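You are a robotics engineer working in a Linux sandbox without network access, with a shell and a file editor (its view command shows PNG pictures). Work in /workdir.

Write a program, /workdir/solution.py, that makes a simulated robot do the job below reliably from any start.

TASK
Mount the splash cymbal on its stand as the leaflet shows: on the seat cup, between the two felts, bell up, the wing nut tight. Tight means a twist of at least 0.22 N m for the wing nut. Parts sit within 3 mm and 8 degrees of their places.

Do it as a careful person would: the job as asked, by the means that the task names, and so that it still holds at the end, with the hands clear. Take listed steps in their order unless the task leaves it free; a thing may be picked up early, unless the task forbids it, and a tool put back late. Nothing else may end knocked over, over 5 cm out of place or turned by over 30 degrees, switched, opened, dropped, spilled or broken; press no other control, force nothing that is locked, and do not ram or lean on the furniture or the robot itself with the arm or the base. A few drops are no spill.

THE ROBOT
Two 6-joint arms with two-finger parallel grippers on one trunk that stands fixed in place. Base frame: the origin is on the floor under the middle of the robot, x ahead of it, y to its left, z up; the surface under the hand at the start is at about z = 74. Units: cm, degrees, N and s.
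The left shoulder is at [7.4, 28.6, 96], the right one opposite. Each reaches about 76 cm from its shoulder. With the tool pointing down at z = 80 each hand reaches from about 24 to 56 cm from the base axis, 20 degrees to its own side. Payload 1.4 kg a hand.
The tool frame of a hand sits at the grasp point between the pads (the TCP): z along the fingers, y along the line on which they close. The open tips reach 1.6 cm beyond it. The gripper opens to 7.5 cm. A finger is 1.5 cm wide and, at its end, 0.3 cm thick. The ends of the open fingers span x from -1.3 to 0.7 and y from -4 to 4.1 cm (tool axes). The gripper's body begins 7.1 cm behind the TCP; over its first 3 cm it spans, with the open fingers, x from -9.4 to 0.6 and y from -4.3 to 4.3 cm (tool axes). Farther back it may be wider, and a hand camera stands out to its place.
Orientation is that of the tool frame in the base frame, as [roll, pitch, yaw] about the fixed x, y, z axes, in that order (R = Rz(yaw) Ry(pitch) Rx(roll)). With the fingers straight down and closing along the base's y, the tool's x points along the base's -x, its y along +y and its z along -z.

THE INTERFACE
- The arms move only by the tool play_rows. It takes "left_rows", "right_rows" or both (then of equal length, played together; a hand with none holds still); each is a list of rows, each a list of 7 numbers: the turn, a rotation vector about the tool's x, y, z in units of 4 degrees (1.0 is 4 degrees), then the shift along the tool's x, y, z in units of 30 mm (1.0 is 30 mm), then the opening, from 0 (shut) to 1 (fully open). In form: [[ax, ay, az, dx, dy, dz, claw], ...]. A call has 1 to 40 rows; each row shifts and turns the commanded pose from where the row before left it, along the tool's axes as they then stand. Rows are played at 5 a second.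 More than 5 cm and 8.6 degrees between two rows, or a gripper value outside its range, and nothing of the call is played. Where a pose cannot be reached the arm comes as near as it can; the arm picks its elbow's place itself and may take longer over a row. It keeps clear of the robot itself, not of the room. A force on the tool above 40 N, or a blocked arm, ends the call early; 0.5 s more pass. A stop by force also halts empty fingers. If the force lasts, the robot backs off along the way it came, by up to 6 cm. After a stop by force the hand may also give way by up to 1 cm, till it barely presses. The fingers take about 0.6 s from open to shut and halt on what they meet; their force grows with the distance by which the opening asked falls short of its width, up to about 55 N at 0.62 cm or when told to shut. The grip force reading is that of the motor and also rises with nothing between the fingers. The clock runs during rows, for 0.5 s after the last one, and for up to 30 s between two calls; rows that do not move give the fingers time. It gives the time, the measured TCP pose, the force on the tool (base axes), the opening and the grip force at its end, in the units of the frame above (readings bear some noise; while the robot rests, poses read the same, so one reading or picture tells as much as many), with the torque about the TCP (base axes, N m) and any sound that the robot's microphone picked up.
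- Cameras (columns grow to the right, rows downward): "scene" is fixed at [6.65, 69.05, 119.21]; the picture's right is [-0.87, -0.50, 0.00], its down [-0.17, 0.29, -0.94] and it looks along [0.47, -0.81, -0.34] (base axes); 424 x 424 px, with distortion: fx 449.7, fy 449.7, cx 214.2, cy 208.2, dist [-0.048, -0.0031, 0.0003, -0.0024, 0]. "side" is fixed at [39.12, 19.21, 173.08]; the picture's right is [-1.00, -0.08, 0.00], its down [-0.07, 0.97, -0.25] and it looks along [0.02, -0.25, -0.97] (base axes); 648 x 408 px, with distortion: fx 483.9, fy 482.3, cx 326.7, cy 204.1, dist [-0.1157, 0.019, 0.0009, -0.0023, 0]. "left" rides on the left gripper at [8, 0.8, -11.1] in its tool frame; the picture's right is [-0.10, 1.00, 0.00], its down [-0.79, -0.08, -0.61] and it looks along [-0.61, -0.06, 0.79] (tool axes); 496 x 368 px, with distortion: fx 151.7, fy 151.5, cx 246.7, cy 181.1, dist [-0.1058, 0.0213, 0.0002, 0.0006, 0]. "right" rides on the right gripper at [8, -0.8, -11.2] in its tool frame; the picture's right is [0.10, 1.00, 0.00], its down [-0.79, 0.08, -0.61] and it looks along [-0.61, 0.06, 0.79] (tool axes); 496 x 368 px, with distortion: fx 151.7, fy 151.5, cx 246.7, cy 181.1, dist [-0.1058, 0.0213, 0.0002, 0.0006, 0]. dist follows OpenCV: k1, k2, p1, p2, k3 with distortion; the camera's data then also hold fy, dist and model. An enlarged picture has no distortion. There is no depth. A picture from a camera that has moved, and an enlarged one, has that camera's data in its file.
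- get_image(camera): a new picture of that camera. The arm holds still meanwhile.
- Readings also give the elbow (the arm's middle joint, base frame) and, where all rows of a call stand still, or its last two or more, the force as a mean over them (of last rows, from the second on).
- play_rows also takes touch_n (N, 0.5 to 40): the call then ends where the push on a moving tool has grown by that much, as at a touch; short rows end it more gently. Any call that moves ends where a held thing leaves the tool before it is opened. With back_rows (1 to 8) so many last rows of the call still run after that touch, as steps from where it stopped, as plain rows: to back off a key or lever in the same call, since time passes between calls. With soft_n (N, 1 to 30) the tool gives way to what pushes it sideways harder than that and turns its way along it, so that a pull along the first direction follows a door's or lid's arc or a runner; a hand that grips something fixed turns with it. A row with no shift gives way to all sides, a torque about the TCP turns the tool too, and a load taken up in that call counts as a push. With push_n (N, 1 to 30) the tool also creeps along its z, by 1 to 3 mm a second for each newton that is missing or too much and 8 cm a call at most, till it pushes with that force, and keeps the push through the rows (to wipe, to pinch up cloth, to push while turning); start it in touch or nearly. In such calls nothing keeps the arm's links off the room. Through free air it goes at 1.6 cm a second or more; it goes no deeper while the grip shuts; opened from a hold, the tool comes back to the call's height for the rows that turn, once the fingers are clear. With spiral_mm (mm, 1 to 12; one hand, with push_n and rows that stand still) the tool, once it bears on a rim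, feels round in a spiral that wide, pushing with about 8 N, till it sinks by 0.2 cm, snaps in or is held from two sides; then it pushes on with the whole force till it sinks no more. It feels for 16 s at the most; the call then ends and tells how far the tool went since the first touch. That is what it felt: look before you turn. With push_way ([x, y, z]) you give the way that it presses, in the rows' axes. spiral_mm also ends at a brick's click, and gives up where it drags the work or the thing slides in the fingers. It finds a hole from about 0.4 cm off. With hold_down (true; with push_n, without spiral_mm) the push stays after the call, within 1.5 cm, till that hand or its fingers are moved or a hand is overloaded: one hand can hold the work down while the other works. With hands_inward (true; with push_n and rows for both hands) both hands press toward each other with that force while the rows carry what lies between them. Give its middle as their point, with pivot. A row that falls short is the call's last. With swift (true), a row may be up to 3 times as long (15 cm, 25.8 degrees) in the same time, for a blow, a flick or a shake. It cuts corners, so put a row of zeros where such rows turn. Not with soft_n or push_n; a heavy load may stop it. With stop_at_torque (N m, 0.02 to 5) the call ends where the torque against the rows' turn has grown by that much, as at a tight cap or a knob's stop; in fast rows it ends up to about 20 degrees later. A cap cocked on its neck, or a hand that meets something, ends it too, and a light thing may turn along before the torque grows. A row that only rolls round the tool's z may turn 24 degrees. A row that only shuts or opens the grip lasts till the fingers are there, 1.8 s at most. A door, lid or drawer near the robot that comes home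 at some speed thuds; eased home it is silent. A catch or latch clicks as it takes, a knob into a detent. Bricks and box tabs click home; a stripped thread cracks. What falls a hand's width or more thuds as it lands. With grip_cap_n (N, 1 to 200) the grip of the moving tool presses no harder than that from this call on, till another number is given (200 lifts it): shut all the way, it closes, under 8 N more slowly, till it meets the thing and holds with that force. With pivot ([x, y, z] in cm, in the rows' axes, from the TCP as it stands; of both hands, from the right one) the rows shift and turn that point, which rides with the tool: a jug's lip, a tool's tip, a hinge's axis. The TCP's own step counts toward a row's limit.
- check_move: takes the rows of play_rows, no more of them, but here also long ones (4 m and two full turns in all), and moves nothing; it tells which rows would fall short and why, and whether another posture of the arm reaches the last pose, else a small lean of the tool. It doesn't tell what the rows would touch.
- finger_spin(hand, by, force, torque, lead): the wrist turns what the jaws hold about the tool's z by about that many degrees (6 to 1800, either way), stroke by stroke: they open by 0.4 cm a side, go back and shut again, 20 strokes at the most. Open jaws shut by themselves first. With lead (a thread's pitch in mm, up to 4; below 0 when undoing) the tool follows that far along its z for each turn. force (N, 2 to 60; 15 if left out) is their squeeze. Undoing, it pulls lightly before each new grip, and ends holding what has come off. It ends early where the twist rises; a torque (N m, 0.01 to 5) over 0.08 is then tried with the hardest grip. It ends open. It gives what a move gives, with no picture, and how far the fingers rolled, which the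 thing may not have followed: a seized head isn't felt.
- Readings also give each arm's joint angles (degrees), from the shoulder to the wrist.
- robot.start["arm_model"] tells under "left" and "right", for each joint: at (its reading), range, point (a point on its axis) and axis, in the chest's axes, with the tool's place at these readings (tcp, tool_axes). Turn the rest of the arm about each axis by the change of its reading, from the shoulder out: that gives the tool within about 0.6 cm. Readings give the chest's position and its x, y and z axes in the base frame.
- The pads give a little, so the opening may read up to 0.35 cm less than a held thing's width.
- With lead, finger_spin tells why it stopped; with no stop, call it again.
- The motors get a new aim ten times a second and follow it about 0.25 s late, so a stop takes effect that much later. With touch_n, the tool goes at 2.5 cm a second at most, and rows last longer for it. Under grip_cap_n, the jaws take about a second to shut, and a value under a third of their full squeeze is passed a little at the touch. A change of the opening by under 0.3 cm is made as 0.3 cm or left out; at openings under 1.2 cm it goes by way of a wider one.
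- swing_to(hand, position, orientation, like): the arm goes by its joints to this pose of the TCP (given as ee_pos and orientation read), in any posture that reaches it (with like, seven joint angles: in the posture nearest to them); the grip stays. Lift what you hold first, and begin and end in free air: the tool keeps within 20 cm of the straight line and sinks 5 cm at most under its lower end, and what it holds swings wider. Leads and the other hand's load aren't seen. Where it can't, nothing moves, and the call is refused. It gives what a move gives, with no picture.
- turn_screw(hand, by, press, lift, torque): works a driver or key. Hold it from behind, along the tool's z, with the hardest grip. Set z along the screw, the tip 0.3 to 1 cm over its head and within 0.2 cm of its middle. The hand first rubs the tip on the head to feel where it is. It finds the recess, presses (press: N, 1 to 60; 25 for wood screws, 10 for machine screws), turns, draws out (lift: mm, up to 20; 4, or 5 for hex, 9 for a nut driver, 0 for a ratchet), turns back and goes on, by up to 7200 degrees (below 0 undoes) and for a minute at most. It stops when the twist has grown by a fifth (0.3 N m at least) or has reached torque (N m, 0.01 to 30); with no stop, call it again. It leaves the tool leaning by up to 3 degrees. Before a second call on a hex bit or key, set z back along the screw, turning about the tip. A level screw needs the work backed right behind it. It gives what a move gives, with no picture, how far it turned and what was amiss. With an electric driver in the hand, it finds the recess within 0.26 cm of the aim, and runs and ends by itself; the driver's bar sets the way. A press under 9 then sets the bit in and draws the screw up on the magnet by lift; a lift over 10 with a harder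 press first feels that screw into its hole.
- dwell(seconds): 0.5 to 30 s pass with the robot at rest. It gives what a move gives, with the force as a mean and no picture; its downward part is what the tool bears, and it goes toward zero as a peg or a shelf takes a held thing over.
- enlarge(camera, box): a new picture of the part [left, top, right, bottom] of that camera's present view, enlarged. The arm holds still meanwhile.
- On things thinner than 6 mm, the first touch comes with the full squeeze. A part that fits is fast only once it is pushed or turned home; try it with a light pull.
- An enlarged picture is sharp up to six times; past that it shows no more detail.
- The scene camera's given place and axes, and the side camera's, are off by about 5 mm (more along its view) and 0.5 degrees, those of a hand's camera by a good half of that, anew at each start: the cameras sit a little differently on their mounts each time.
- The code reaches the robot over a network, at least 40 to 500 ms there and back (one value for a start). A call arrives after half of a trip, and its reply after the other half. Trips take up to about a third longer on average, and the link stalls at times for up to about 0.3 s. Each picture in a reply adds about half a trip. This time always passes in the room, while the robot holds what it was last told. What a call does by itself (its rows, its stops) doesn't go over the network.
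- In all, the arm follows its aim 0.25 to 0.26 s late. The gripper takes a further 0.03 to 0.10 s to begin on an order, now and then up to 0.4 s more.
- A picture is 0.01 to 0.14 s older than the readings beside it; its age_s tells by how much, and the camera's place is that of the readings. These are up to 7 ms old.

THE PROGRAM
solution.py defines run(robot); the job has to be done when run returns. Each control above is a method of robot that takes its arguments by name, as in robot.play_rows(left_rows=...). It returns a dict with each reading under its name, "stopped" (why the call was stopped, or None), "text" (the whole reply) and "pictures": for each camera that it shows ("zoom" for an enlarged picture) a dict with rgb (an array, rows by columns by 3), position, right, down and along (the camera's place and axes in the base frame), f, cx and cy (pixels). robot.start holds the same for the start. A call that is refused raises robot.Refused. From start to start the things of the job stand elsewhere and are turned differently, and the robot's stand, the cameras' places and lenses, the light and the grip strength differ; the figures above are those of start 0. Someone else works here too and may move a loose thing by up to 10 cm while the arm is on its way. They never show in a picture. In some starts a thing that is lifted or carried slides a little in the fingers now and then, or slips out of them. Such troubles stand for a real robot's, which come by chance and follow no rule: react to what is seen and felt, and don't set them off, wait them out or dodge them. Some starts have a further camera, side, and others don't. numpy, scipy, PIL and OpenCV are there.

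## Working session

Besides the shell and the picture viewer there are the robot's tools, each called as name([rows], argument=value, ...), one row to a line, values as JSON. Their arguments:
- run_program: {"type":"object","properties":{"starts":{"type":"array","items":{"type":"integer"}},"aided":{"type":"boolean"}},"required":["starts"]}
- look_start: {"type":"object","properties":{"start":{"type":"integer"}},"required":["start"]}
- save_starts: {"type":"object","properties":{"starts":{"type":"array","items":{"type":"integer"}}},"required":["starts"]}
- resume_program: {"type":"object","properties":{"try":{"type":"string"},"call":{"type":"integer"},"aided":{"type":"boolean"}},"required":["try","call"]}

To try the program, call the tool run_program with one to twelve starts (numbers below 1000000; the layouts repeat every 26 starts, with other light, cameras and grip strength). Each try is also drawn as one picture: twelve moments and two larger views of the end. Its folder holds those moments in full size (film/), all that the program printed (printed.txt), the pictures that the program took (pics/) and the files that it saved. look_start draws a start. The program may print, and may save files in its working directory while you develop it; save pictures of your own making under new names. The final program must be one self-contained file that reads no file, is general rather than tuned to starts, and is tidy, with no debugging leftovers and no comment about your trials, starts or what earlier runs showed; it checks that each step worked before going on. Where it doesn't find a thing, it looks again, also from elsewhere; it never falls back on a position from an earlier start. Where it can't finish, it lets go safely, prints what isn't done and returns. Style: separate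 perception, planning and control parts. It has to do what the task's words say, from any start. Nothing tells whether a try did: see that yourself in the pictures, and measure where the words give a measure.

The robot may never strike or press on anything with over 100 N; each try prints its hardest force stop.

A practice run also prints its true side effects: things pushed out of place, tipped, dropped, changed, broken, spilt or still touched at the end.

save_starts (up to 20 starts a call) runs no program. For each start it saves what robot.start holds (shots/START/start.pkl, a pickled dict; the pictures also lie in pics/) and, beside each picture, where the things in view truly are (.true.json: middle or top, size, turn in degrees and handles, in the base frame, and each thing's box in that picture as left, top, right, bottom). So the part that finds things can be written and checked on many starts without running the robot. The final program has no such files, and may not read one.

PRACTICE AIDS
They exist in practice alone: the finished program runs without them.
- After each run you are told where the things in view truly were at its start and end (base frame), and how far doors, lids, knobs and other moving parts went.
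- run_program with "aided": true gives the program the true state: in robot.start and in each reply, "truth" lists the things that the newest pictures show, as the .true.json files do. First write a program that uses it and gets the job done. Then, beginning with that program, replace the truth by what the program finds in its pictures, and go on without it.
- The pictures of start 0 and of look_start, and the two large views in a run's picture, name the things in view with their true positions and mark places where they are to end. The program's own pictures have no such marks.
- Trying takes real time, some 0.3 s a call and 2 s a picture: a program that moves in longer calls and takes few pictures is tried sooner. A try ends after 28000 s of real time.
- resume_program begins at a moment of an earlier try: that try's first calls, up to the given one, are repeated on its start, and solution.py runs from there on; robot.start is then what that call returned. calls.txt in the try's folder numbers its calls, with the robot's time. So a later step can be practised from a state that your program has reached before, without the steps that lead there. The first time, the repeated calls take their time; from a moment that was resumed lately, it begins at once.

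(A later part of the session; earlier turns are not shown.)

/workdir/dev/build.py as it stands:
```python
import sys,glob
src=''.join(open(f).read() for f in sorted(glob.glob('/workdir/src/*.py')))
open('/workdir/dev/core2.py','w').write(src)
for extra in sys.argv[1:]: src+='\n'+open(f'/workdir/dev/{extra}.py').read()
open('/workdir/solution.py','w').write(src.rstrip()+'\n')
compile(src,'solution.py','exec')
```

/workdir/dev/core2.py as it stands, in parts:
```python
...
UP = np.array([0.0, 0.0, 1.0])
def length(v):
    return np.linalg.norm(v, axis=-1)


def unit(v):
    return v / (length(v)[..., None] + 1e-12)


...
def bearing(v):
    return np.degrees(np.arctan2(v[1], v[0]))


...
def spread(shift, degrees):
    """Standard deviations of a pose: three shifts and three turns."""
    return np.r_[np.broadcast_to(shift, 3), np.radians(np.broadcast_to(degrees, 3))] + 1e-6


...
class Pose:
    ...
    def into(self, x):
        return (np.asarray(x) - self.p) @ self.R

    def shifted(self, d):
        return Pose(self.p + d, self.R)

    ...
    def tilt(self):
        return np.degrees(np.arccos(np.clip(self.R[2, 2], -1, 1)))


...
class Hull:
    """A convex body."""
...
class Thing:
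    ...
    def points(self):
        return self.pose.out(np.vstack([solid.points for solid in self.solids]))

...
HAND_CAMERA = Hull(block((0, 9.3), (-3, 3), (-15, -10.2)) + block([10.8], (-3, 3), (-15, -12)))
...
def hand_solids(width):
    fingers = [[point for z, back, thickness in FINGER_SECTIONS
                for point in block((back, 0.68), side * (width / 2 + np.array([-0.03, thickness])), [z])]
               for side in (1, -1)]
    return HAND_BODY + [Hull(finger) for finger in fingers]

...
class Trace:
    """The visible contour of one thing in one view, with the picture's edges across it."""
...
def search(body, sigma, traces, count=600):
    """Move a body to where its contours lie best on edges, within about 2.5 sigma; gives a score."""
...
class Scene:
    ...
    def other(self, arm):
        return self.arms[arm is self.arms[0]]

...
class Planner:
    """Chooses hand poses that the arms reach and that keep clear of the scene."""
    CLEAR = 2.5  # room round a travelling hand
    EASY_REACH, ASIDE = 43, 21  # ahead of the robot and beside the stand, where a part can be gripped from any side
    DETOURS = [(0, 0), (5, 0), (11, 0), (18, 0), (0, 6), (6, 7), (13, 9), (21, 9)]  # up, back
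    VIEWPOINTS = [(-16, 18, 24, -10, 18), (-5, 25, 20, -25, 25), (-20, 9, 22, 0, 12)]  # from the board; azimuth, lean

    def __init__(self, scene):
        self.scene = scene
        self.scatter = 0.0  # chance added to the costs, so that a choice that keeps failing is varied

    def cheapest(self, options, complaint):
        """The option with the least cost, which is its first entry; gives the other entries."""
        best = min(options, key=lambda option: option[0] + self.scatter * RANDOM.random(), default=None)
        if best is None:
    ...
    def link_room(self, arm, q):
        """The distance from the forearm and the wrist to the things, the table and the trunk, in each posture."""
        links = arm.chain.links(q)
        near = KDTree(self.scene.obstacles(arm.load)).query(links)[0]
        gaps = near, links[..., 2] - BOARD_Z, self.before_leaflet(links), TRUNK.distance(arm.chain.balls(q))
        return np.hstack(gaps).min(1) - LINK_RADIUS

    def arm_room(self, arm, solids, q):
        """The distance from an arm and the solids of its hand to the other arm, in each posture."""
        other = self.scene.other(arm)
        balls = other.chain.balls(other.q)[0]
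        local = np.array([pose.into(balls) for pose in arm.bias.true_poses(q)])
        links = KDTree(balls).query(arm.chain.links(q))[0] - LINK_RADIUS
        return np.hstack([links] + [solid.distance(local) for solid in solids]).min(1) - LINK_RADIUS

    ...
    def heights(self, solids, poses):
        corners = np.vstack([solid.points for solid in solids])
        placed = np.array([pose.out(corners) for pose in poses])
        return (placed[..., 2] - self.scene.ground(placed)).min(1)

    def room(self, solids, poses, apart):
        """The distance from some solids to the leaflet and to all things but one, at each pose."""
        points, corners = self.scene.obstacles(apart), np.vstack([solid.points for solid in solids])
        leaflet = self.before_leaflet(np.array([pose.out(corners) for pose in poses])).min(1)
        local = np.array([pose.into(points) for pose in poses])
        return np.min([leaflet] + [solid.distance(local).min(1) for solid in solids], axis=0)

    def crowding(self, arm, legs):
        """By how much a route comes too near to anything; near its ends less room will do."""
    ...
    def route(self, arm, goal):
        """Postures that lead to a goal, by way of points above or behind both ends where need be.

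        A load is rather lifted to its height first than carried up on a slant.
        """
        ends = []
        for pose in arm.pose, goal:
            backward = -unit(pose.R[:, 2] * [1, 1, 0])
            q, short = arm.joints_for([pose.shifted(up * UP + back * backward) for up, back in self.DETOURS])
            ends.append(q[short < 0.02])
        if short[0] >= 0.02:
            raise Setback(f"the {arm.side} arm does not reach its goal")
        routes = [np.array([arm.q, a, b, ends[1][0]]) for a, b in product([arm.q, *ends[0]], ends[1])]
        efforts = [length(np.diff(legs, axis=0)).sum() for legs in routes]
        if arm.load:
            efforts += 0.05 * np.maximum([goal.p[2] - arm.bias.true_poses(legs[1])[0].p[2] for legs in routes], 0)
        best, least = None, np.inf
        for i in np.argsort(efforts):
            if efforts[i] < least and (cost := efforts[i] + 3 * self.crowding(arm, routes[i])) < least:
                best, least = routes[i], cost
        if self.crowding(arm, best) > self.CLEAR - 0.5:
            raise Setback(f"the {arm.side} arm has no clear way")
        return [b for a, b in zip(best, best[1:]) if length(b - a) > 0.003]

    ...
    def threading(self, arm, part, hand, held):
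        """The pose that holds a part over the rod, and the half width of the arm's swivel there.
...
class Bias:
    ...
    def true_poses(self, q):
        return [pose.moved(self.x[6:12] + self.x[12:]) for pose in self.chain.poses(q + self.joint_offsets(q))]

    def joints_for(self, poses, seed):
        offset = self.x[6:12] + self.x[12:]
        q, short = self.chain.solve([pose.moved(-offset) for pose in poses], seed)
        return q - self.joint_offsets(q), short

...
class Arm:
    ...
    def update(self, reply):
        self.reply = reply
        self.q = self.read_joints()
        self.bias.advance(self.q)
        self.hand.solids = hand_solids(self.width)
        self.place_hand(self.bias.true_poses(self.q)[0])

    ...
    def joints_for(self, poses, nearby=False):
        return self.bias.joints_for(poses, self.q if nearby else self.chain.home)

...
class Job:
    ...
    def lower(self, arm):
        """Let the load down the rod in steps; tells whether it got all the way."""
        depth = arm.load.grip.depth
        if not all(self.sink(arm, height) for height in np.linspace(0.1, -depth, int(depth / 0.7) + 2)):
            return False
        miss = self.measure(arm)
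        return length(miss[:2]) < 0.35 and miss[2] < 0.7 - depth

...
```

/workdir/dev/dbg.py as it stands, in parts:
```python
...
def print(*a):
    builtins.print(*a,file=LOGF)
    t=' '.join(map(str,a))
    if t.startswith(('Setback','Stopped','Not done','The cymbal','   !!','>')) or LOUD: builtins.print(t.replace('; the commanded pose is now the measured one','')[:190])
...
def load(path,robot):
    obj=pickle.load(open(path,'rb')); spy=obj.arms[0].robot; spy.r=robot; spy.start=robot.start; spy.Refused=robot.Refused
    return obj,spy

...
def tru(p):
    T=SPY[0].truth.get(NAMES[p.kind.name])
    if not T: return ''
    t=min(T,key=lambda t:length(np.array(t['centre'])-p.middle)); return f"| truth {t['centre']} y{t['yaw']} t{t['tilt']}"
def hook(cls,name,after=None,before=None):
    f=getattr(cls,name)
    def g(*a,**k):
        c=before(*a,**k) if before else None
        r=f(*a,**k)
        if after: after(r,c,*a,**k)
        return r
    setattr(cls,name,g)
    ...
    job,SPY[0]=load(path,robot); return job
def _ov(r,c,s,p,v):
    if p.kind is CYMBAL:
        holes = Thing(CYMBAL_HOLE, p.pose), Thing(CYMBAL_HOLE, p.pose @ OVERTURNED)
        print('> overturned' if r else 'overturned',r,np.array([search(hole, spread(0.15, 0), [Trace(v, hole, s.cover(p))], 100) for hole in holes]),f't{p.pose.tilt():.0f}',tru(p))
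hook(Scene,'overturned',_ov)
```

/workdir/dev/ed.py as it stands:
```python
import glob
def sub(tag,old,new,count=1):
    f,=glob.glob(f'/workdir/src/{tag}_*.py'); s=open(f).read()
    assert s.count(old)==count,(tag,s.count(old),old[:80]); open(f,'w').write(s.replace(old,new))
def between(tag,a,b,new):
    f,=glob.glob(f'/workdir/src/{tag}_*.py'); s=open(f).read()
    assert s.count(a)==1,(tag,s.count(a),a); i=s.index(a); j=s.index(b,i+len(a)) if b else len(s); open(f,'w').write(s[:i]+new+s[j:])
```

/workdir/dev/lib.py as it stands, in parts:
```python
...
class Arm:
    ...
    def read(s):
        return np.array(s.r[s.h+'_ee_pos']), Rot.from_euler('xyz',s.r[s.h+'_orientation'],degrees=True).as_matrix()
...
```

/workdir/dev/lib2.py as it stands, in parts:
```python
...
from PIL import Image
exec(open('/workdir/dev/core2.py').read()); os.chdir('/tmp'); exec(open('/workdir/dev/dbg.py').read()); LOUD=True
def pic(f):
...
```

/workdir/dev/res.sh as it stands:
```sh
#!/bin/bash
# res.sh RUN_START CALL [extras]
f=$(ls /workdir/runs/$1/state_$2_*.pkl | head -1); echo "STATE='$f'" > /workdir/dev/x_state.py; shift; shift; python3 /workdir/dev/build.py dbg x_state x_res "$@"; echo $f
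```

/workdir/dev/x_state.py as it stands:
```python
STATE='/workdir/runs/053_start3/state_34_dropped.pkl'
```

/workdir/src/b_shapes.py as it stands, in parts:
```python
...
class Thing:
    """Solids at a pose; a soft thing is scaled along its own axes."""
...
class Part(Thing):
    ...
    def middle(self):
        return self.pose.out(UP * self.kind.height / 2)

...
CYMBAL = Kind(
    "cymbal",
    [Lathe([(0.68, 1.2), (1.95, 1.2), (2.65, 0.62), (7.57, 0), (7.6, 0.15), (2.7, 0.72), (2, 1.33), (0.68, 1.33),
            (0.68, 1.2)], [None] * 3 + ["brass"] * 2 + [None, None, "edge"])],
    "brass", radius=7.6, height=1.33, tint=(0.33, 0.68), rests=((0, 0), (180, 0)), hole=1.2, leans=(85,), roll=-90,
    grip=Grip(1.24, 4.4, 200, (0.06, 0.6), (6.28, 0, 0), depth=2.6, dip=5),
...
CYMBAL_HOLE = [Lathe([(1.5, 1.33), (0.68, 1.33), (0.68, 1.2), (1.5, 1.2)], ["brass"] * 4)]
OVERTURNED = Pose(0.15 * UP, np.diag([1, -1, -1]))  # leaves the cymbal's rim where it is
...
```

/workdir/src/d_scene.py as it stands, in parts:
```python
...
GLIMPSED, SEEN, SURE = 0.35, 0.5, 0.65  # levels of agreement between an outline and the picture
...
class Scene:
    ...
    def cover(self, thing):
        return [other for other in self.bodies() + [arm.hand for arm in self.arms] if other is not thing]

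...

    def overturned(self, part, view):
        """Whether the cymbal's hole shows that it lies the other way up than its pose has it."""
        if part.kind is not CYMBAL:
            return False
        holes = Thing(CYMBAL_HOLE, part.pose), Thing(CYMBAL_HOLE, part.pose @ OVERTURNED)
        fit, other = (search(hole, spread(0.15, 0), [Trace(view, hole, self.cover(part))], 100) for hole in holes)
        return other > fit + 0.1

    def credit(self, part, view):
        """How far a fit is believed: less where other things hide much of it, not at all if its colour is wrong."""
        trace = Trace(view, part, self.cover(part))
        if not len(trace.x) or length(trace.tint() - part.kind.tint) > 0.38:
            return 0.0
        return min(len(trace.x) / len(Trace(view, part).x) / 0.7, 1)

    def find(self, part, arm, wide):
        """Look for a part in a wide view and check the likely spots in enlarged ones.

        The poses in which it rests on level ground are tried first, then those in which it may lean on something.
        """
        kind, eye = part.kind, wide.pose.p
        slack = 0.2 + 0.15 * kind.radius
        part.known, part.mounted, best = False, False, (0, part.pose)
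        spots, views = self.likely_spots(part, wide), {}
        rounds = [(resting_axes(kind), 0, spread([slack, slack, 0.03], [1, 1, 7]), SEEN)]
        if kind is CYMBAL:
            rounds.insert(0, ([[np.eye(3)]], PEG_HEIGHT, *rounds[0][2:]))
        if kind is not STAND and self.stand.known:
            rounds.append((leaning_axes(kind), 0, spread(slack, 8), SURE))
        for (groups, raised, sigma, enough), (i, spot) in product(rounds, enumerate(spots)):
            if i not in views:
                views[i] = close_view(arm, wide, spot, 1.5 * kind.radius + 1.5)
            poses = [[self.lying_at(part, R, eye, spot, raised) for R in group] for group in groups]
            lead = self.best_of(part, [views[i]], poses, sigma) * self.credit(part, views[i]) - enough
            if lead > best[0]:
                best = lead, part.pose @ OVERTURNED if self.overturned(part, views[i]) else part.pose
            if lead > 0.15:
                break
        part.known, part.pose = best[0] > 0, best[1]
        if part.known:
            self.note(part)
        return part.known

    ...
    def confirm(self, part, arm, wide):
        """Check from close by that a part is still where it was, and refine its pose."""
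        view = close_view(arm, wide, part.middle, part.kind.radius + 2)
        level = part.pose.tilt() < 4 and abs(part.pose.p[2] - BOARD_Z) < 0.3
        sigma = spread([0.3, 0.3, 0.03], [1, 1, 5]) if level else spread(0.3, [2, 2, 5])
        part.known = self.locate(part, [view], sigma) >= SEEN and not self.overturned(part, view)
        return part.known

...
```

```bash
cd /workdir && sed -n 1,40p dev/t_plan.py; cat > dev/t_flip.py <<'E'
import sys,pickle,builtins,time; sys.path.insert(0,'/workdir/dev')
import core2
from core2 import *
np.set_printoptions(precision=2,suppress=True,linewidth=170)
class Spy:
    def __setstate__(s,d): s.__dict__.update(d)
core2.Spy=Spy; builtins.DEVG=vars(core2)
def al(P): return f'az{bearing(P.R[:,2]):.0f} l{np.degrees(np.arccos(-P.R[2,2])):.0f}'
def parts(pl,arm,legs):
    solids = hand_solids(arm.width) + [HAND_CAMERA, Hull(arm.pose.into(arm.load.points()))]
    path = np.vstack([np.linspace(a, b, int(np.degrees(abs(b - a).max()) / 10) + 2) for a, b in zip(legs, legs[1:])])
    poses = arm.bias.true_poses(path)
    return np.c_[[p.p for p in poses],pl.room(solids, poses, arm.load), pl.heights(solids, poses), pl.link_room(arm, path), pl.arm_room(arm, solids, path)]
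if __name__=='__main__':
    job=pickle.load(open(sys.argv[1],'rb')); pl=job.planner; sc=job.scene
    a=[a for a in job.arms if a.load][0]; c=a.load
    H,half=pl.threading(a,c,a.pose,c.pose); q=a.joints_for([H])[0][0]
    print(a.side,a.pose.p,np.degrees(a.q),'->',H.p,al(H),np.degrees(q),half,'other',sc.other(a).pose.p, 'range',np.degrees(a.chain.low),np.degrees(a.chain.high))
    print(parts(pl,a,[a.q,q]))
    for pose in a.pose,H:
        backward = -unit(pose.R[:, 2] * [1, 1, 0])
        q, short = a.joints_for([pose.shifted(up * UP + back * backward) for up, back in pl.DETOURS]); print(np.c_[pl.DETOURS,short,np.degrees(q)])
E
python3 dev/t_flip.py runs/060_start3/state_108_withdraw.pkl
```

```text
import sys,json,glob,pickle,time; sys.path.insert(0,'/workdir/dev')
from core2 import *
np.set_printoptions(precision=1,suppress=True,linewidth=170)
class Rb: pass
def setq(a,q):
    a.q=q; a.bias.advance(q); a.place_hand(a.bias.true_poses(q)[0])
def setw(a,w): a.reply=dict(a.reply); a.reply[a.side+'_width']=w; a.hand.solids=hand_solids(w)
def make(k):
    r=Rb(); r.start=pickle.load(open(f'/workdir/shots/{k}/start.pkl','rb')); job=Job(r); sc=job.scene
    T={}
    for f in glob.glob(f'/workdir/shots/{k}/pics/*.true.json'):
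        d=json.load(open(f)); d=d['things'] if isinstance(d,dict) else d
        for t in d:
            if not any(np.allclose(t['centre'],u['centre'],atol=.3) for u in T.setdefault(t['name'],[])): T[t['name']].append(t)
    S=np.array([*T['cymbal stand'][0]['centre'][:2],BOARD_Z]); sc.board.pose=Pose(S); sc.stand.pose=Pose(S); sc.stand.known=True
    fe=sorted(T['cymbal felt'],key=lambda t:length(np.array(t['centre'][:2])-S[:2]))
    for p,t in zip(sc.parts,[T['seat cup'][0],fe[0],T['splash cymbal'][0],fe[1],T['wing nut'][0]]):
        p.pose=Pose([*t['centre'][:2],BOARD_Z+(PEG_HEIGHT if p.kind is CYMBAL else 0)],yawed(t['yaw'])); p.known=True; p.origin=p.pose.p
    sc.note(sc.cymbal)
    for a in job.arms: setq(a,a.joints_for([Pose([30,18*a.sign,99],leaning(-10*a.sign,18))])[0][0])
    return job
def go(job,a,P):
    t=time.time(); r=job.planner.route(a,P); c=job.planner.crowding(a,np.array([a.q,*r])) if r else 0
    if r: setq(a,r[-1])
    return f'[{len(r)} c{c:.1f} {time.time()-t:.1f}s]'
def al(P): return f'az {bearing(P.R[:,2]):.0f} lean {np.degrees(np.arccos(-P.R[2,2])):.0f}'
if __name__=='__main__':
  for k in map(int,sys.argv[1:]):
    job=make(k); sc=job.scene; pl=job.planner; print('start',k,sc.stand.pose.p,[pl.margins(a,[pl.post(a),pl.rest(a)]) for a in job.arms],len(list(pl.viewpoints(sc.stand))))
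    for p in sc.parts:
      try:
        t=time.time(); a,P=pl.cheapest(pl.takings(p),'none'); t=time.time()-t; o=sc.other(a); s=go(job,o,pl.rest(o) if pl.across(a,p.hold) else pl.post(o)); setw(a,p.grip.opening); s+=go(job,a,way_in(p,P)[0])
        m=pl.margins(a,[P])[0]; room=pl.room(hand_solids(p.grip.opening)+[HAND_CAMERA],way_in(p,P),p).min()
        setq(a,a.joints_for([P])[0][0]); a.load=p; p.pose=p.gripped(a.pose); setw(a,sum(p.grip.widths)/2); setq(a,a.joints_for([P.shifted(5*UP)])[0][0])
        H,half=pl.threading(a,p,a.pose,p.pose); s+=go(job,a,H); s+=go(job,o,pl.post(o)); s+=f' gap {pl.arm_room(a,hand_solids(a.width)+[HAND_CAMERA,Hull(a.pose.into(p.points()))],a.q[None])[0]:.1f}'
        print(f'   {p.kind.name:9s}',a.side,al(P),f'm {m:.0f} room {room:.1f} {t:.1f}s ->',al(H),half,s)
        setq(a,a.joints_for([job.holding(a,-p.grip.depth)])[0][0]); a.unload(); p.pose=Pose(sc.on_rod(p.seat),p.pose.R); p.mounted=True; setw(a,p.grip.opening); setq(a,a.joints_for([way_in(p,a.pose)[0]])[0][0])
      except Setback as e: print('   FAIL',p.kind.name,e); a.load=None
    p.pose=Pose(sc.on_rod(16.6)); a,*r=pl.strokes(p); print('   strokes',a.side,r,go(job,sc.other(a),pl.rest(sc.other(a))),go(job,a,astride(p,r[1]+45,r[0]).shifted(2.5*UP)))
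left [34.89 18.25 82.3 ] [ -4.53  51.68  98.78  65.18  24.79 -37.32] -> [43.68  9.67 94.97] az-74 l83 [  10.93   16.79  147.75  -60.03   25.59 -102.85] 7.5 other [ 43.5  -16.67  95.75] range [-148.  -88.   23.  -88.    2. -118.] [173. 118. 175.  88. 178. 118.]
[[34.89 18.25 82.3   1.32  4.33  5.88 19.06]
 [35.49 17.86 80.8   1.15  2.43  5.31 19.1 ]
 [36.39 17.45 79.63  1.42 -0.38  4.84 20.91]
 [37.53 17.   78.83  1.25 -2.71  4.51 19.63]
 [38.85 16.49 78.46  0.27 -4.97  4.36 21.01]
 [40.25 15.91 78.55 -0.37 -6.12  4.43 22.89]
 [41.64 15.25 79.14 -0.59 -6.1   4.74 21.82]
 [42.93 14.52 80.21 -0.62 -5.15  5.24 19.63]
 [44.02 13.73 81.75 -0.45 -3.3   6.02 16.53]
 [44.83 12.89 83.74 -0.37 -1.29  7.02 12.8 ]
 [45.26 12.03 86.13 -0.5   1.7   6.69 11.84]
 [45.25 11.18 88.85 -0.66  6.29  5.31 11.91]
 [44.74 10.38 91.82 -0.3  11.01  5.48 10.67]
 [43.68  9.67 94.97  0.85 15.3   4.    8.31]]
[[  0.     0.     0.    -4.53  51.68  98.78  65.19  24.79 -37.32]
 [  5.     0.     0.    -4.53  44.39  98.35  72.91  24.79 -37.32]
 [ 11.     0.     0.    -4.53  37.27  94.97  83.41  24.79 -37.32]
 [ 18.     0.     5.08  -4.53  32.01  85.87  86.64  24.79 -37.31]
 [  0.     6.     0.   -13.31  58.39  87.38  82.06  30.71 -51.07]
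 [  6.     7.     2.99 -14.68  51.5   84.77  86.81  31.74 -52.77]
 [ 13.     9.    13.64 -17.31  49.31  67.89  86.58  33.78 -55.79]
 [ 21.     9.    30.55 -17.32  66.82  23.34  86.16  33.75 -55.67]]
[[   0.      0.      0.     10.93   16.79  147.75  -60.03   25.59 -102.85]
 [   5.      0.      0.     10.93    5.22  144.27  -44.99   25.59 -102.85]
 [  11.      0.      0.     10.93   -4.4   136.88  -27.98   25.59 -102.85]
 [  18.      0.      0.     10.93   -9.94  124.72  -10.27   25.59 -102.85]
 [   0.      6.      0.     -0.62   10.89  150.42  -45.08   14.86 -115.24]
 [   6.      7.      1.38   -2.68   -3.01  144.18  -20.91   13.07 -115.52]
 [  13.      9.      5.8    -6.85  -11.08  130.13   13.43    9.78 -115.52]
 [  21.      9.      5.8    -6.85  -12.68  113.04   32.11    9.78 -115.52]]
```

```bash
cd /workdir && python3 - <<'E'
import sys; sys.path.insert(0,'dev')
from ed import *
sub('e','''        """Postures that lead to a goal, by way of points above or behind both ends where need be.
''','''        """Postures that lead to a goal, where need be by way of points above or behind its ends or its middle.
''')
sub('e','''        routes = [np.array([arm.q, a, b, ends[1][0]]) for a, b in product([arm.q, *ends[0]], ends[1])]
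''','''        middle = arm.bias.true_poses((arm.q + ends[1][:1]) / 2)[0]
        q, short = arm.joints_for([middle.shifted([0, out * arm.sign, up]) for up, out in self.BOWS])
        routes = [np.array([arm.q, a, b, ends[1][0]])
                  for a, b in product([arm.q, *ends[0], *q[short < 0.02]], ends[1])]
''')
sub('e','''  # up, back
''','''  # up, back
    BOWS = list(product((8, 16, 24), (0, 10)))  # up, outward
''')
sub('g','''length(miss[:2]) < 0.35 and miss[2]''','''length(miss[:2]) < 0.32 + 0.1 * depth and miss[2]''')
E
python3 dev/build.py; cat >> dev/t_flip.py <<'E'
    t=time.time(); r=pl.route(a,H); print(time.time()-t,np.degrees(r),pl.crowding(a,np.array([a.q,*r]))); print(parts(pl,a,[a.q,*r]))
E
python3 dev/t_flip.py runs/060_start3/state_108_withdraw.pkl | tail -32
```

```text
 [   0.      6.      0.     -0.62   10.89  150.42  -45.08   14.86 -115.24]
 [   6.      7.      1.38   -2.68   -3.01  144.18  -20.91   13.07 -115.52]
 [  13.      9.      5.8    -6.85  -11.08  130.13   13.43    9.78 -115.52]
 [  21.      9.      5.8    -6.85  -12.68  113.04   32.11    9.78 -115.52]]
2.8025290966033936 [[ -13.21   25.09   93.45   76.85   24.86 -108.6 ]
 [  10.93   -9.94  124.72  -10.27   25.59 -102.85]
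 [  10.93   16.79  147.75  -60.03   25.59 -102.85]] 0
[[ 34.89  18.25  82.3    1.32   4.33   5.88  19.06]
 [ 35.96  19.12  83.55   2.95   5.45   7.58  19.52]
 [ 37.02  19.99  84.88   4.53   5.81   9.54  20.75]
 [ 38.06  20.86  86.33   4.58   5.98   9.41  21.65]
 [ 39.08  21.72  87.9    4.27   6.11  10.52  22.17]
 [ 40.03  22.56  89.61   4.8    6.13  10.27  22.36]
 [ 40.9   23.38  91.46   5.34   7.13  11.15  22.33]
 [ 41.67  24.16  93.46   4.65   8.5   11.67  22.3 ]
 [ 42.3   24.9   95.61   3.53  10.26  12.19  22.24]
 [ 42.3   24.9   95.61   3.53  10.26  12.19  22.24]
 [ 43.52  23.55  96.09   4.22  10.51  12.98  20.7 ]
 [ 44.67  22.07  96.98   4.79  11.45  12.9   18.99]
 [ 45.65  20.46  98.3    3.89  13.07  13.41  17.22]
 [ 46.39  18.73 100.01   3.29  15.38  13.24  15.48]
 [ 46.8   16.9  102.08   4.19  18.1   13.12  13.64]
 [ 46.79  15.03 104.48   7.14  21.18  13.19  11.1 ]
 [ 46.29  13.15 107.14  10.52  24.91  12.69   8.58]
 [ 45.27  11.34 109.99  14.24  28.93  12.75   6.57]
 [ 43.68   9.67 112.96  16.78  33.29  12.68   5.23]
 [ 43.68   9.67 112.96  16.78  33.29  12.68   5.23]
 [ 44.96   9.46 109.06  14.6   29.71   9.91   5.79]
 [ 45.56   9.36 105.19  10.93  25.84   7.89   5.44]
 [ 45.5    9.37 101.48   7.34  22.14   5.76   5.65]
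 [ 44.85   9.48  98.04   3.95  18.7    5.15   5.43]
 [ 43.68   9.67  94.97   0.85  15.3    4.     8.31]]
```

```bash
cd /workdir && python3 - <<'E'
import sys; sys.path.insert(0,'dev')
from ed import *
between('d','    def overturned(self','    def credit(self','''    def orient(self, cymbal, view):
        """Turn the cymbal's pose over if its hole then fits better; tells whether the hole was seen."""
        poses = cymbal.pose, cymbal.pose @ OVERTURNED
        holes = [Thing(CYMBAL_HOLE, pose) for pose in poses]
        fits = [search(hole, spread(0.15, 0), [Trace(view, hole, self.cover(cymbal))], 100) for hole in holes]
        cymbal.pose = poses[np.argmax(fits)]
        return max(fits) > 0.27

''')
sub('d','''            if lead > best[0]:
                best = lead, part.pose @ OVERTURNED if self.overturned(part, views[i]) else part.pose
            if lead > 0.15:
''','''            if lead > best[0] and (kind is not CYMBAL or raised or self.orient(part, views[i])):
                best = lead, part.pose
            if best[0] > 0.15:
''')
sub('d',''' >= SEEN and not self.overturned(part, view)
''',''' >= SEEN
''')
s=open('dev/dbg.py').read(); s=s[:s.index('def _ov(')]+'''def _ov(r,c,s,p,v):
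    holes = Thing(CYMBAL_HOLE, p.pose), Thing(CYMBAL_HOLE, p.pose @ OVERTURNED)
    print('orient',r,np.array([search(hole, spread(0.15, 0), [Trace(v, hole, s.cover(p))], 100) for hole in holes]),f't{c.tilt():.0f} t{p.pose.tilt():.0f}',p.middle,tru(p))
hook(Scene,'orient',_ov,lambda s,p,v:p.pose)
'''
open('dev/dbg.py','w').write(s)
E
grep -n -A14 "def orient" src/d_scene.py; bash dev/res.sh 053_start3 34 x_rec
```

```text
242:    def orient(self, cymbal, view):
243-        """Turn the cymbal's pose over if its hole then fits better; tells whether the hole was seen."""
244-        poses = cymbal.pose, cymbal.pose @ OVERTURNED
245-        holes = [Thing(CYMBAL_HOLE, pose) for pose in poses]
246-        fits = [search(hole, spread(0.15, 0), [Trace(view, hole, self.cover(cymbal))], 100) for hole in holes]
247-        cymbal.pose = poses[np.argmax(fits)]
248-        return max(fits) > 0.27
249-
250-    def credit(self, part, view):
251-        """How far a fit is believed: less where other things hide much of it, not at all if its colour is wrong."""
252-        trace = Trace(view, part, self.cover(part))
253-        if not len(trace.x) or length(trace.tint() - part.kind.tint) > 0.38:
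254-            return 0.0
255-        return min(len(trace.x) / len(Trace(view, part).x) / 0.7, 1)
256-
/workdir/runs/053_start3/state_34_dropped.pkl
```

resume_program(try="053_start3", call=34, aided=true)

```text
start 3: the program ran to its end; ended at 158 s after 75 calls; force stops 0; side effects: none; picture: runs/061_start3/film.png
truly, at the start (base frame, cm): seat cup middle [41.7, -10.3, 76.7], turned -16.0 degrees; cymbal felt middle [50.0, -10.5, 75.5], turned -90.0 degrees; splash cymbal middle [45.0, 20.0, 80.4], turned -90.0 degrees; cymbal felt middle [49.0, -19.0, 75.5], turned -90.0 degrees; wing nut middle [40.0, -19.0, 76.1], turned -65.0 degrees; cymbal stand middle [45.0, 2.0, 83.3], turned -90.0 degrees; grey parts board middle [45.0, 2.0, 77.8], turned -90.0 degrees
truly, at the end (base frame, cm): seat cup middle [41.7, -10.3, 76.7], turned -16.0 degrees; cymbal felt middle [50.0, -10.5, 75.5], turned -90.0 degrees; splash cymbal middle [45.0, 1.8, 86.6], turned 33.0 degrees; cymbal felt middle [49.0, -19.0, 75.5], turned -90.0 degrees; wing nut middle [40.0, -19.0, 76.1], turned -65.0 degrees; address label middle [41.3, 69.0, 81.5], turned -90.0 degrees; label feeder middle [45.6, 69.0, 77.7], turned -90.0 degrees; cymbal stand middle [45.0, 2.0, 83.3], turned -90.0 degrees; grey parts board middle [45.0, 2.0, 77.8], turned -90.0 degrees
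> fetched left az-98 l69 scoop w 0.17 [34.08 11.12 79.96] t167 | truth [33.2, 10.8, 79.3] y152.0 t166
> ['the seat cup is not mounted', 'the felt is not mounted', 'the felt is not mounted', 'the wing nut is not mounted', 'the wing nut is not tight']
```

```bash
cd /workdir && bash dev/res.sh 053_start4 35 x_rec
```

```text
/workdir/runs/053_start4/state_35_dropped.pkl
```

resume_program(try="053_start4", call=35, aided=true)

```text
start 4: the program ran to its end; ended at 270 s after 143 calls; force stops 0; side effects: none; picture: runs/062_start4/film.png
truly, at the start (base frame, cm): seat cup middle [39.7, -7.1, 76.7], turned -104.0 degrees; cymbal felt middle [50.0, -5.5, 75.5], turned -90.0 degrees; splash cymbal middle [45.0, 25.0, 80.4], turned -90.0 degrees; cymbal felt middle [47.3, -12.1, 75.5], turned 96.0 degrees; wing nut middle [40.0, -14.0, 76.1], turned -65.0 degrees; cymbal stand middle [45.0, 7.0, 83.3], turned -90.0 degrees; grey parts board middle [45.0, 7.0, 77.8], turned -90.0 degrees
truly, at the end (base frame, cm): seat cup middle [39.7, -7.1, 76.7], turned -104.0 degrees; cymbal felt middle [50.0, -5.5, 75.5], turned -90.0 degrees; splash cymbal middle [44.9, 6.8, 86.6], turned 74.0 degrees; cymbal felt middle [47.3, -12.1, 75.5], turned 96.0 degrees; wing nut middle [40.0, -14.0, 76.1], turned -65.0 degrees; cymbal stand middle [45.0, 7.0, 83.3], turned -90.0 degrees; grey parts board middle [45.0, 7.0, 77.8], turned -90.0 degrees; address label middle [41.3, 74.0, 81.5], turned -90.0 degrees
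 can: row 5 (row 5: the arm would meet the robot's body; short by 0.8 cm and 0.0 degrees)"]
Setback: a pose was out of reach.
   !! 83 ['the right forearm leant on something, up to 24 N']
   !! 84 ["right hand out of reach, approached as far as the arm can: row 2 (row 2: the arm would meet the robot's body; short by 0.4 cm and 1.0 degrees)", 'the right forearm leant on someth
Setback: a pose was out of reach.
   !! 85 ["right hand out of reach, approached as far as the arm can: row 1 (row 1: the arm would meet the robot's body; short by 0.6 cm and 2.0 degrees)", 'the right forearm leant on someth
Setback: a pose was out of reach.
   !! 86 ['the right forearm leant on something, up to 18 N']
   !! 87 ['the right forearm leant on something, up to 18 N']
   !! 88 ['the right forearm leant on something, up to 19 N']
   !! 94 ['the right forearm leant on something, up to 30 N']
   !! 95 ["right hand out of reach, approached as far as the arm can: row 2 (row 2: the arm would meet the robot's body; short by 0.7 cm and 1.0 degrees)", 'the right forearm leant on someth
Setback: a pose was out of reach.
   !! 96 ['the right forearm leant on something, up to 17 N']
   !! 97 ['the right forearm leant on something, up to 17 N']
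   !! 98 ['the right forearm leant on something, up to 17 N']
   !! 105 ['the right forearm leant on something, up to 32 N']
   !! 106 ["right hand out of reach, approached as far as the arm can: row 2 (row 2: the arm would meet the robot's body; short by 0.9 cm and 1.0 degrees)", 'the right forearm leant on somet
Setback: a pose was out of reach.
   !! 107 ['the right forearm leant on something, up to 18 N']
   !! 108 ['the right forearm leant on something, up to 18 N']
   !! 109 ['the right forearm leant on something, up to 18 N']
   !! 116 ['the right forearm leant on something, up to 31 N']
   !! 117 ["right hand out of reach, approached as far as the arm can: row 2 (row 2: the arm would meet the robot's body; short by 1.0 cm and 2.0 degrees)", 'the right forearm leant on somet
Setback: a pose was out of reach.
   !! 118 ['the right forearm leant on something, up to 19 N']
   !! 119 ['the right forearm leant on something, up to 19 N']
   !! 120 ['the right forearm leant on something, up to 19 N']
> fetched right az44 l59 scoop w 0.13 [39.78 13.81 79.34] t157 | truth [39.2, 14.7, 78.8] y36.0 t157
> ['the seat cup is not mounted', 'the felt is not mounted', 'the felt is not mounted', 'the wing nut is not mounted', 'the wing nut is not tight']
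```

```bash
cd /workdir && bash dev/res.sh 053_start5 35 x_rec
```

```text
/workdir/runs/053_start5/state_35_dropped.pkl
```

resume_program(try="053_start5", call=35, aided=true)

```text
start 5: the program ran to its end; ended at 153 s after 61 calls; force stops 0; side effects: none; picture: runs/063_start5/film.png
truly, at the start (base frame, cm): seat cup middle [35.5, -5.5, 76.7], turned -90.0 degrees; cymbal felt middle [45.0, -5.5, 75.5], turned -90.0 degrees; splash cymbal middle [40.0, 25.0, 80.4], turned -90.0 degrees; cymbal felt middle [42.5, -11.6, 75.5], turned -135.0 degrees; wing nut middle [35.0, -14.0, 76.1], turned -65.0 degrees; cymbal stand middle [40.0, 7.0, 83.3], turned -90.0 degrees; grey parts board middle [40.0, 7.0, 77.8], turned -90.0 degrees; leaflet middle [69.8, 8.9, 87.3], turned -87.0 degrees
truly, at the end (base frame, cm): seat cup middle [35.5, -5.5, 76.7], turned -90.0 degrees; cymbal felt middle [45.0, -5.5, 75.5], turned -90.0 degrees; splash cymbal middle [40.2, 6.9, 86.6], turned 18.0 degrees; cymbal felt middle [42.5, -11.6, 75.5], turned -135.0 degrees; wing nut middle [35.0, -14.0, 76.1], turned -65.0 degrees; cymbal stand middle [40.0, 7.0, 83.3], turned -90.0 degrees; grey parts board middle [40.0, 7.0, 77.8], turned -90.0 degrees; address label middle [36.3, 74.0, 81.5], turned -90.0 degrees
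> fetched left az-72 l70 scoop w 0.16 [34.62 17.66 80.1 ] t168 | truth [34.3, 17.6, 79.7] y-177.0 t166
Setback: the left arm does not reach a pose.
> ['the seat cup is not mounted', 'the felt is not mounted', 'the felt is not mounted', 'the wing nut is not mounted', 'the wing nut is not tight']
```

```bash
cd /workdir && bash dev/res.sh 053_start7 32 x_rec
```

```text
/workdir/runs/053_start7/state_32_dropped.pkl
```

resume_program(try="053_start7", call=32, aided=true)

```text
start 7: the program ran to its end; ended at 283 s after 132 calls; force stops 0; side effects: none; picture: runs/064_start7/film.png
truly, at the start (base frame, cm): seat cup middle [41.4, -6.7, 76.7], turned 14.0 degrees; cymbal felt middle [50.0, -5.5, 75.5], turned -90.0 degrees; splash cymbal middle [45.0, 25.0, 80.4], turned -90.0 degrees; cymbal felt middle [50.8, -12.1, 75.5], turned -4.0 degrees; wing nut middle [40.0, -14.0, 76.1], turned -65.0 degrees; cymbal stand middle [45.0, 7.0, 83.3], turned -90.0 degrees; grey parts board middle [45.0, 7.0, 77.8], turned -90.0 degrees
truly, at the end (base frame, cm): seat cup middle [41.4, -6.7, 76.7], turned 14.0 degrees; cymbal felt middle [50.0, -5.5, 75.5], turned -90.0 degrees; splash cymbal middle [44.8, 6.9, 86.6], turned -140.0 degrees; cymbal felt middle [50.8, -12.1, 75.5], turned -4.0 degrees; wing nut middle [40.0, -14.0, 76.1], turned -65.0 degrees; cymbal stand middle [45.0, 7.0, 83.3], turned -90.0 degrees; grey parts board middle [45.0, 7.0, 77.8], turned -90.0 degrees
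Setback: the cymbal is not where it was.
> fetched left az32 l70 scoop w 0.14 [46.18 31.9  82.41] t28 | truth [46.1, 32.5, 82.2] y-72.0 t28
   !! 81 ['left hand out of reach, approached as far as the arm can: row 22 (row 22: the arm would meet the other arm; short by 0.7 cm and 2.0 degrees)']
Setback: a pose was out of reach.
> fetched left az-8 l57 grip w 0.16 [46.48 25.16 83.07] t35 | truth [44.7, 25.0, 84.2] y-75.0 t33
> ['the seat cup is not mounted', 'the felt is not mounted', 'the felt is not mounted', 'the wing nut is not mounted', 'the wing nut is not tight']
```

```bash
cd /workdir && bash dev/res.sh 053_start11 33 x_rec
```

```text
/workdir/runs/053_start11/state_33_dropped.pkl
```

resume_program(try="053_start11", call=33, aided=true)

```text
start 11: the program ran to its end; ended at 209 s after 116 calls; force stops 0; side effects: none; picture: runs/065_start11/film.png
truly, at the start (base frame, cm): seat cup middle [44.3, -19.3, 76.7], turned -155.0 degrees; cymbal felt middle [55.0, -20.5, 75.5], turned -90.0 degrees; splash cymbal middle [50.0, 10.0, 80.4], turned -90.0 degrees; cymbal felt middle [54.0, -29.0, 75.5], turned -90.0 degrees; wing nut middle [45.0, -29.0, 76.1], turned -65.0 degrees; cymbal stand middle [50.0, -8.0, 83.3], turned -90.0 degrees; grey parts board middle [50.0, -8.0, 77.8], turned -90.0 degrees
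truly, at the end (base frame, cm): seat cup middle [44.3, -19.3, 76.7], turned -155.0 degrees; cymbal felt middle [55.0, -20.5, 75.5], turned -90.0 degrees; splash cymbal middle [50.0, -7.9, 86.6], turned -48.0 degrees; cymbal felt middle [54.0, -29.0, 75.5], turned -90.0 degrees; wing nut middle [45.0, -29.0, 76.1], turned -65.0 degrees; address label middle [46.3, 59.0, 81.5], turned -90.0 degrees; label feeder middle [50.6, 59.0, 77.7], turned -90.0 degrees; cymbal stand middle [50.0, -8.0, 83.3], turned -90.0 degrees; grey parts board middle [50.0, -8.0, 77.8], turned -90.0 degrees
Setback: the cymbal is not where it was.
> dragged [60.36 18.36 75.55] | truth [60.7, 19.1, 75.2] y-44.0 t4
Setback: the grip missed the cymbal.
> fetched left az-42 l71 scoop w 0.16 [62.1  18.27 81.09] t27 | truth [62.1, 17.9, 81.3] y-45.0 t26
> ['the seat cup is not mounted', 'the felt is not mounted', 'the felt is not mounted', 'the wing nut is not mounted', 'the wing nut is not tight']
```

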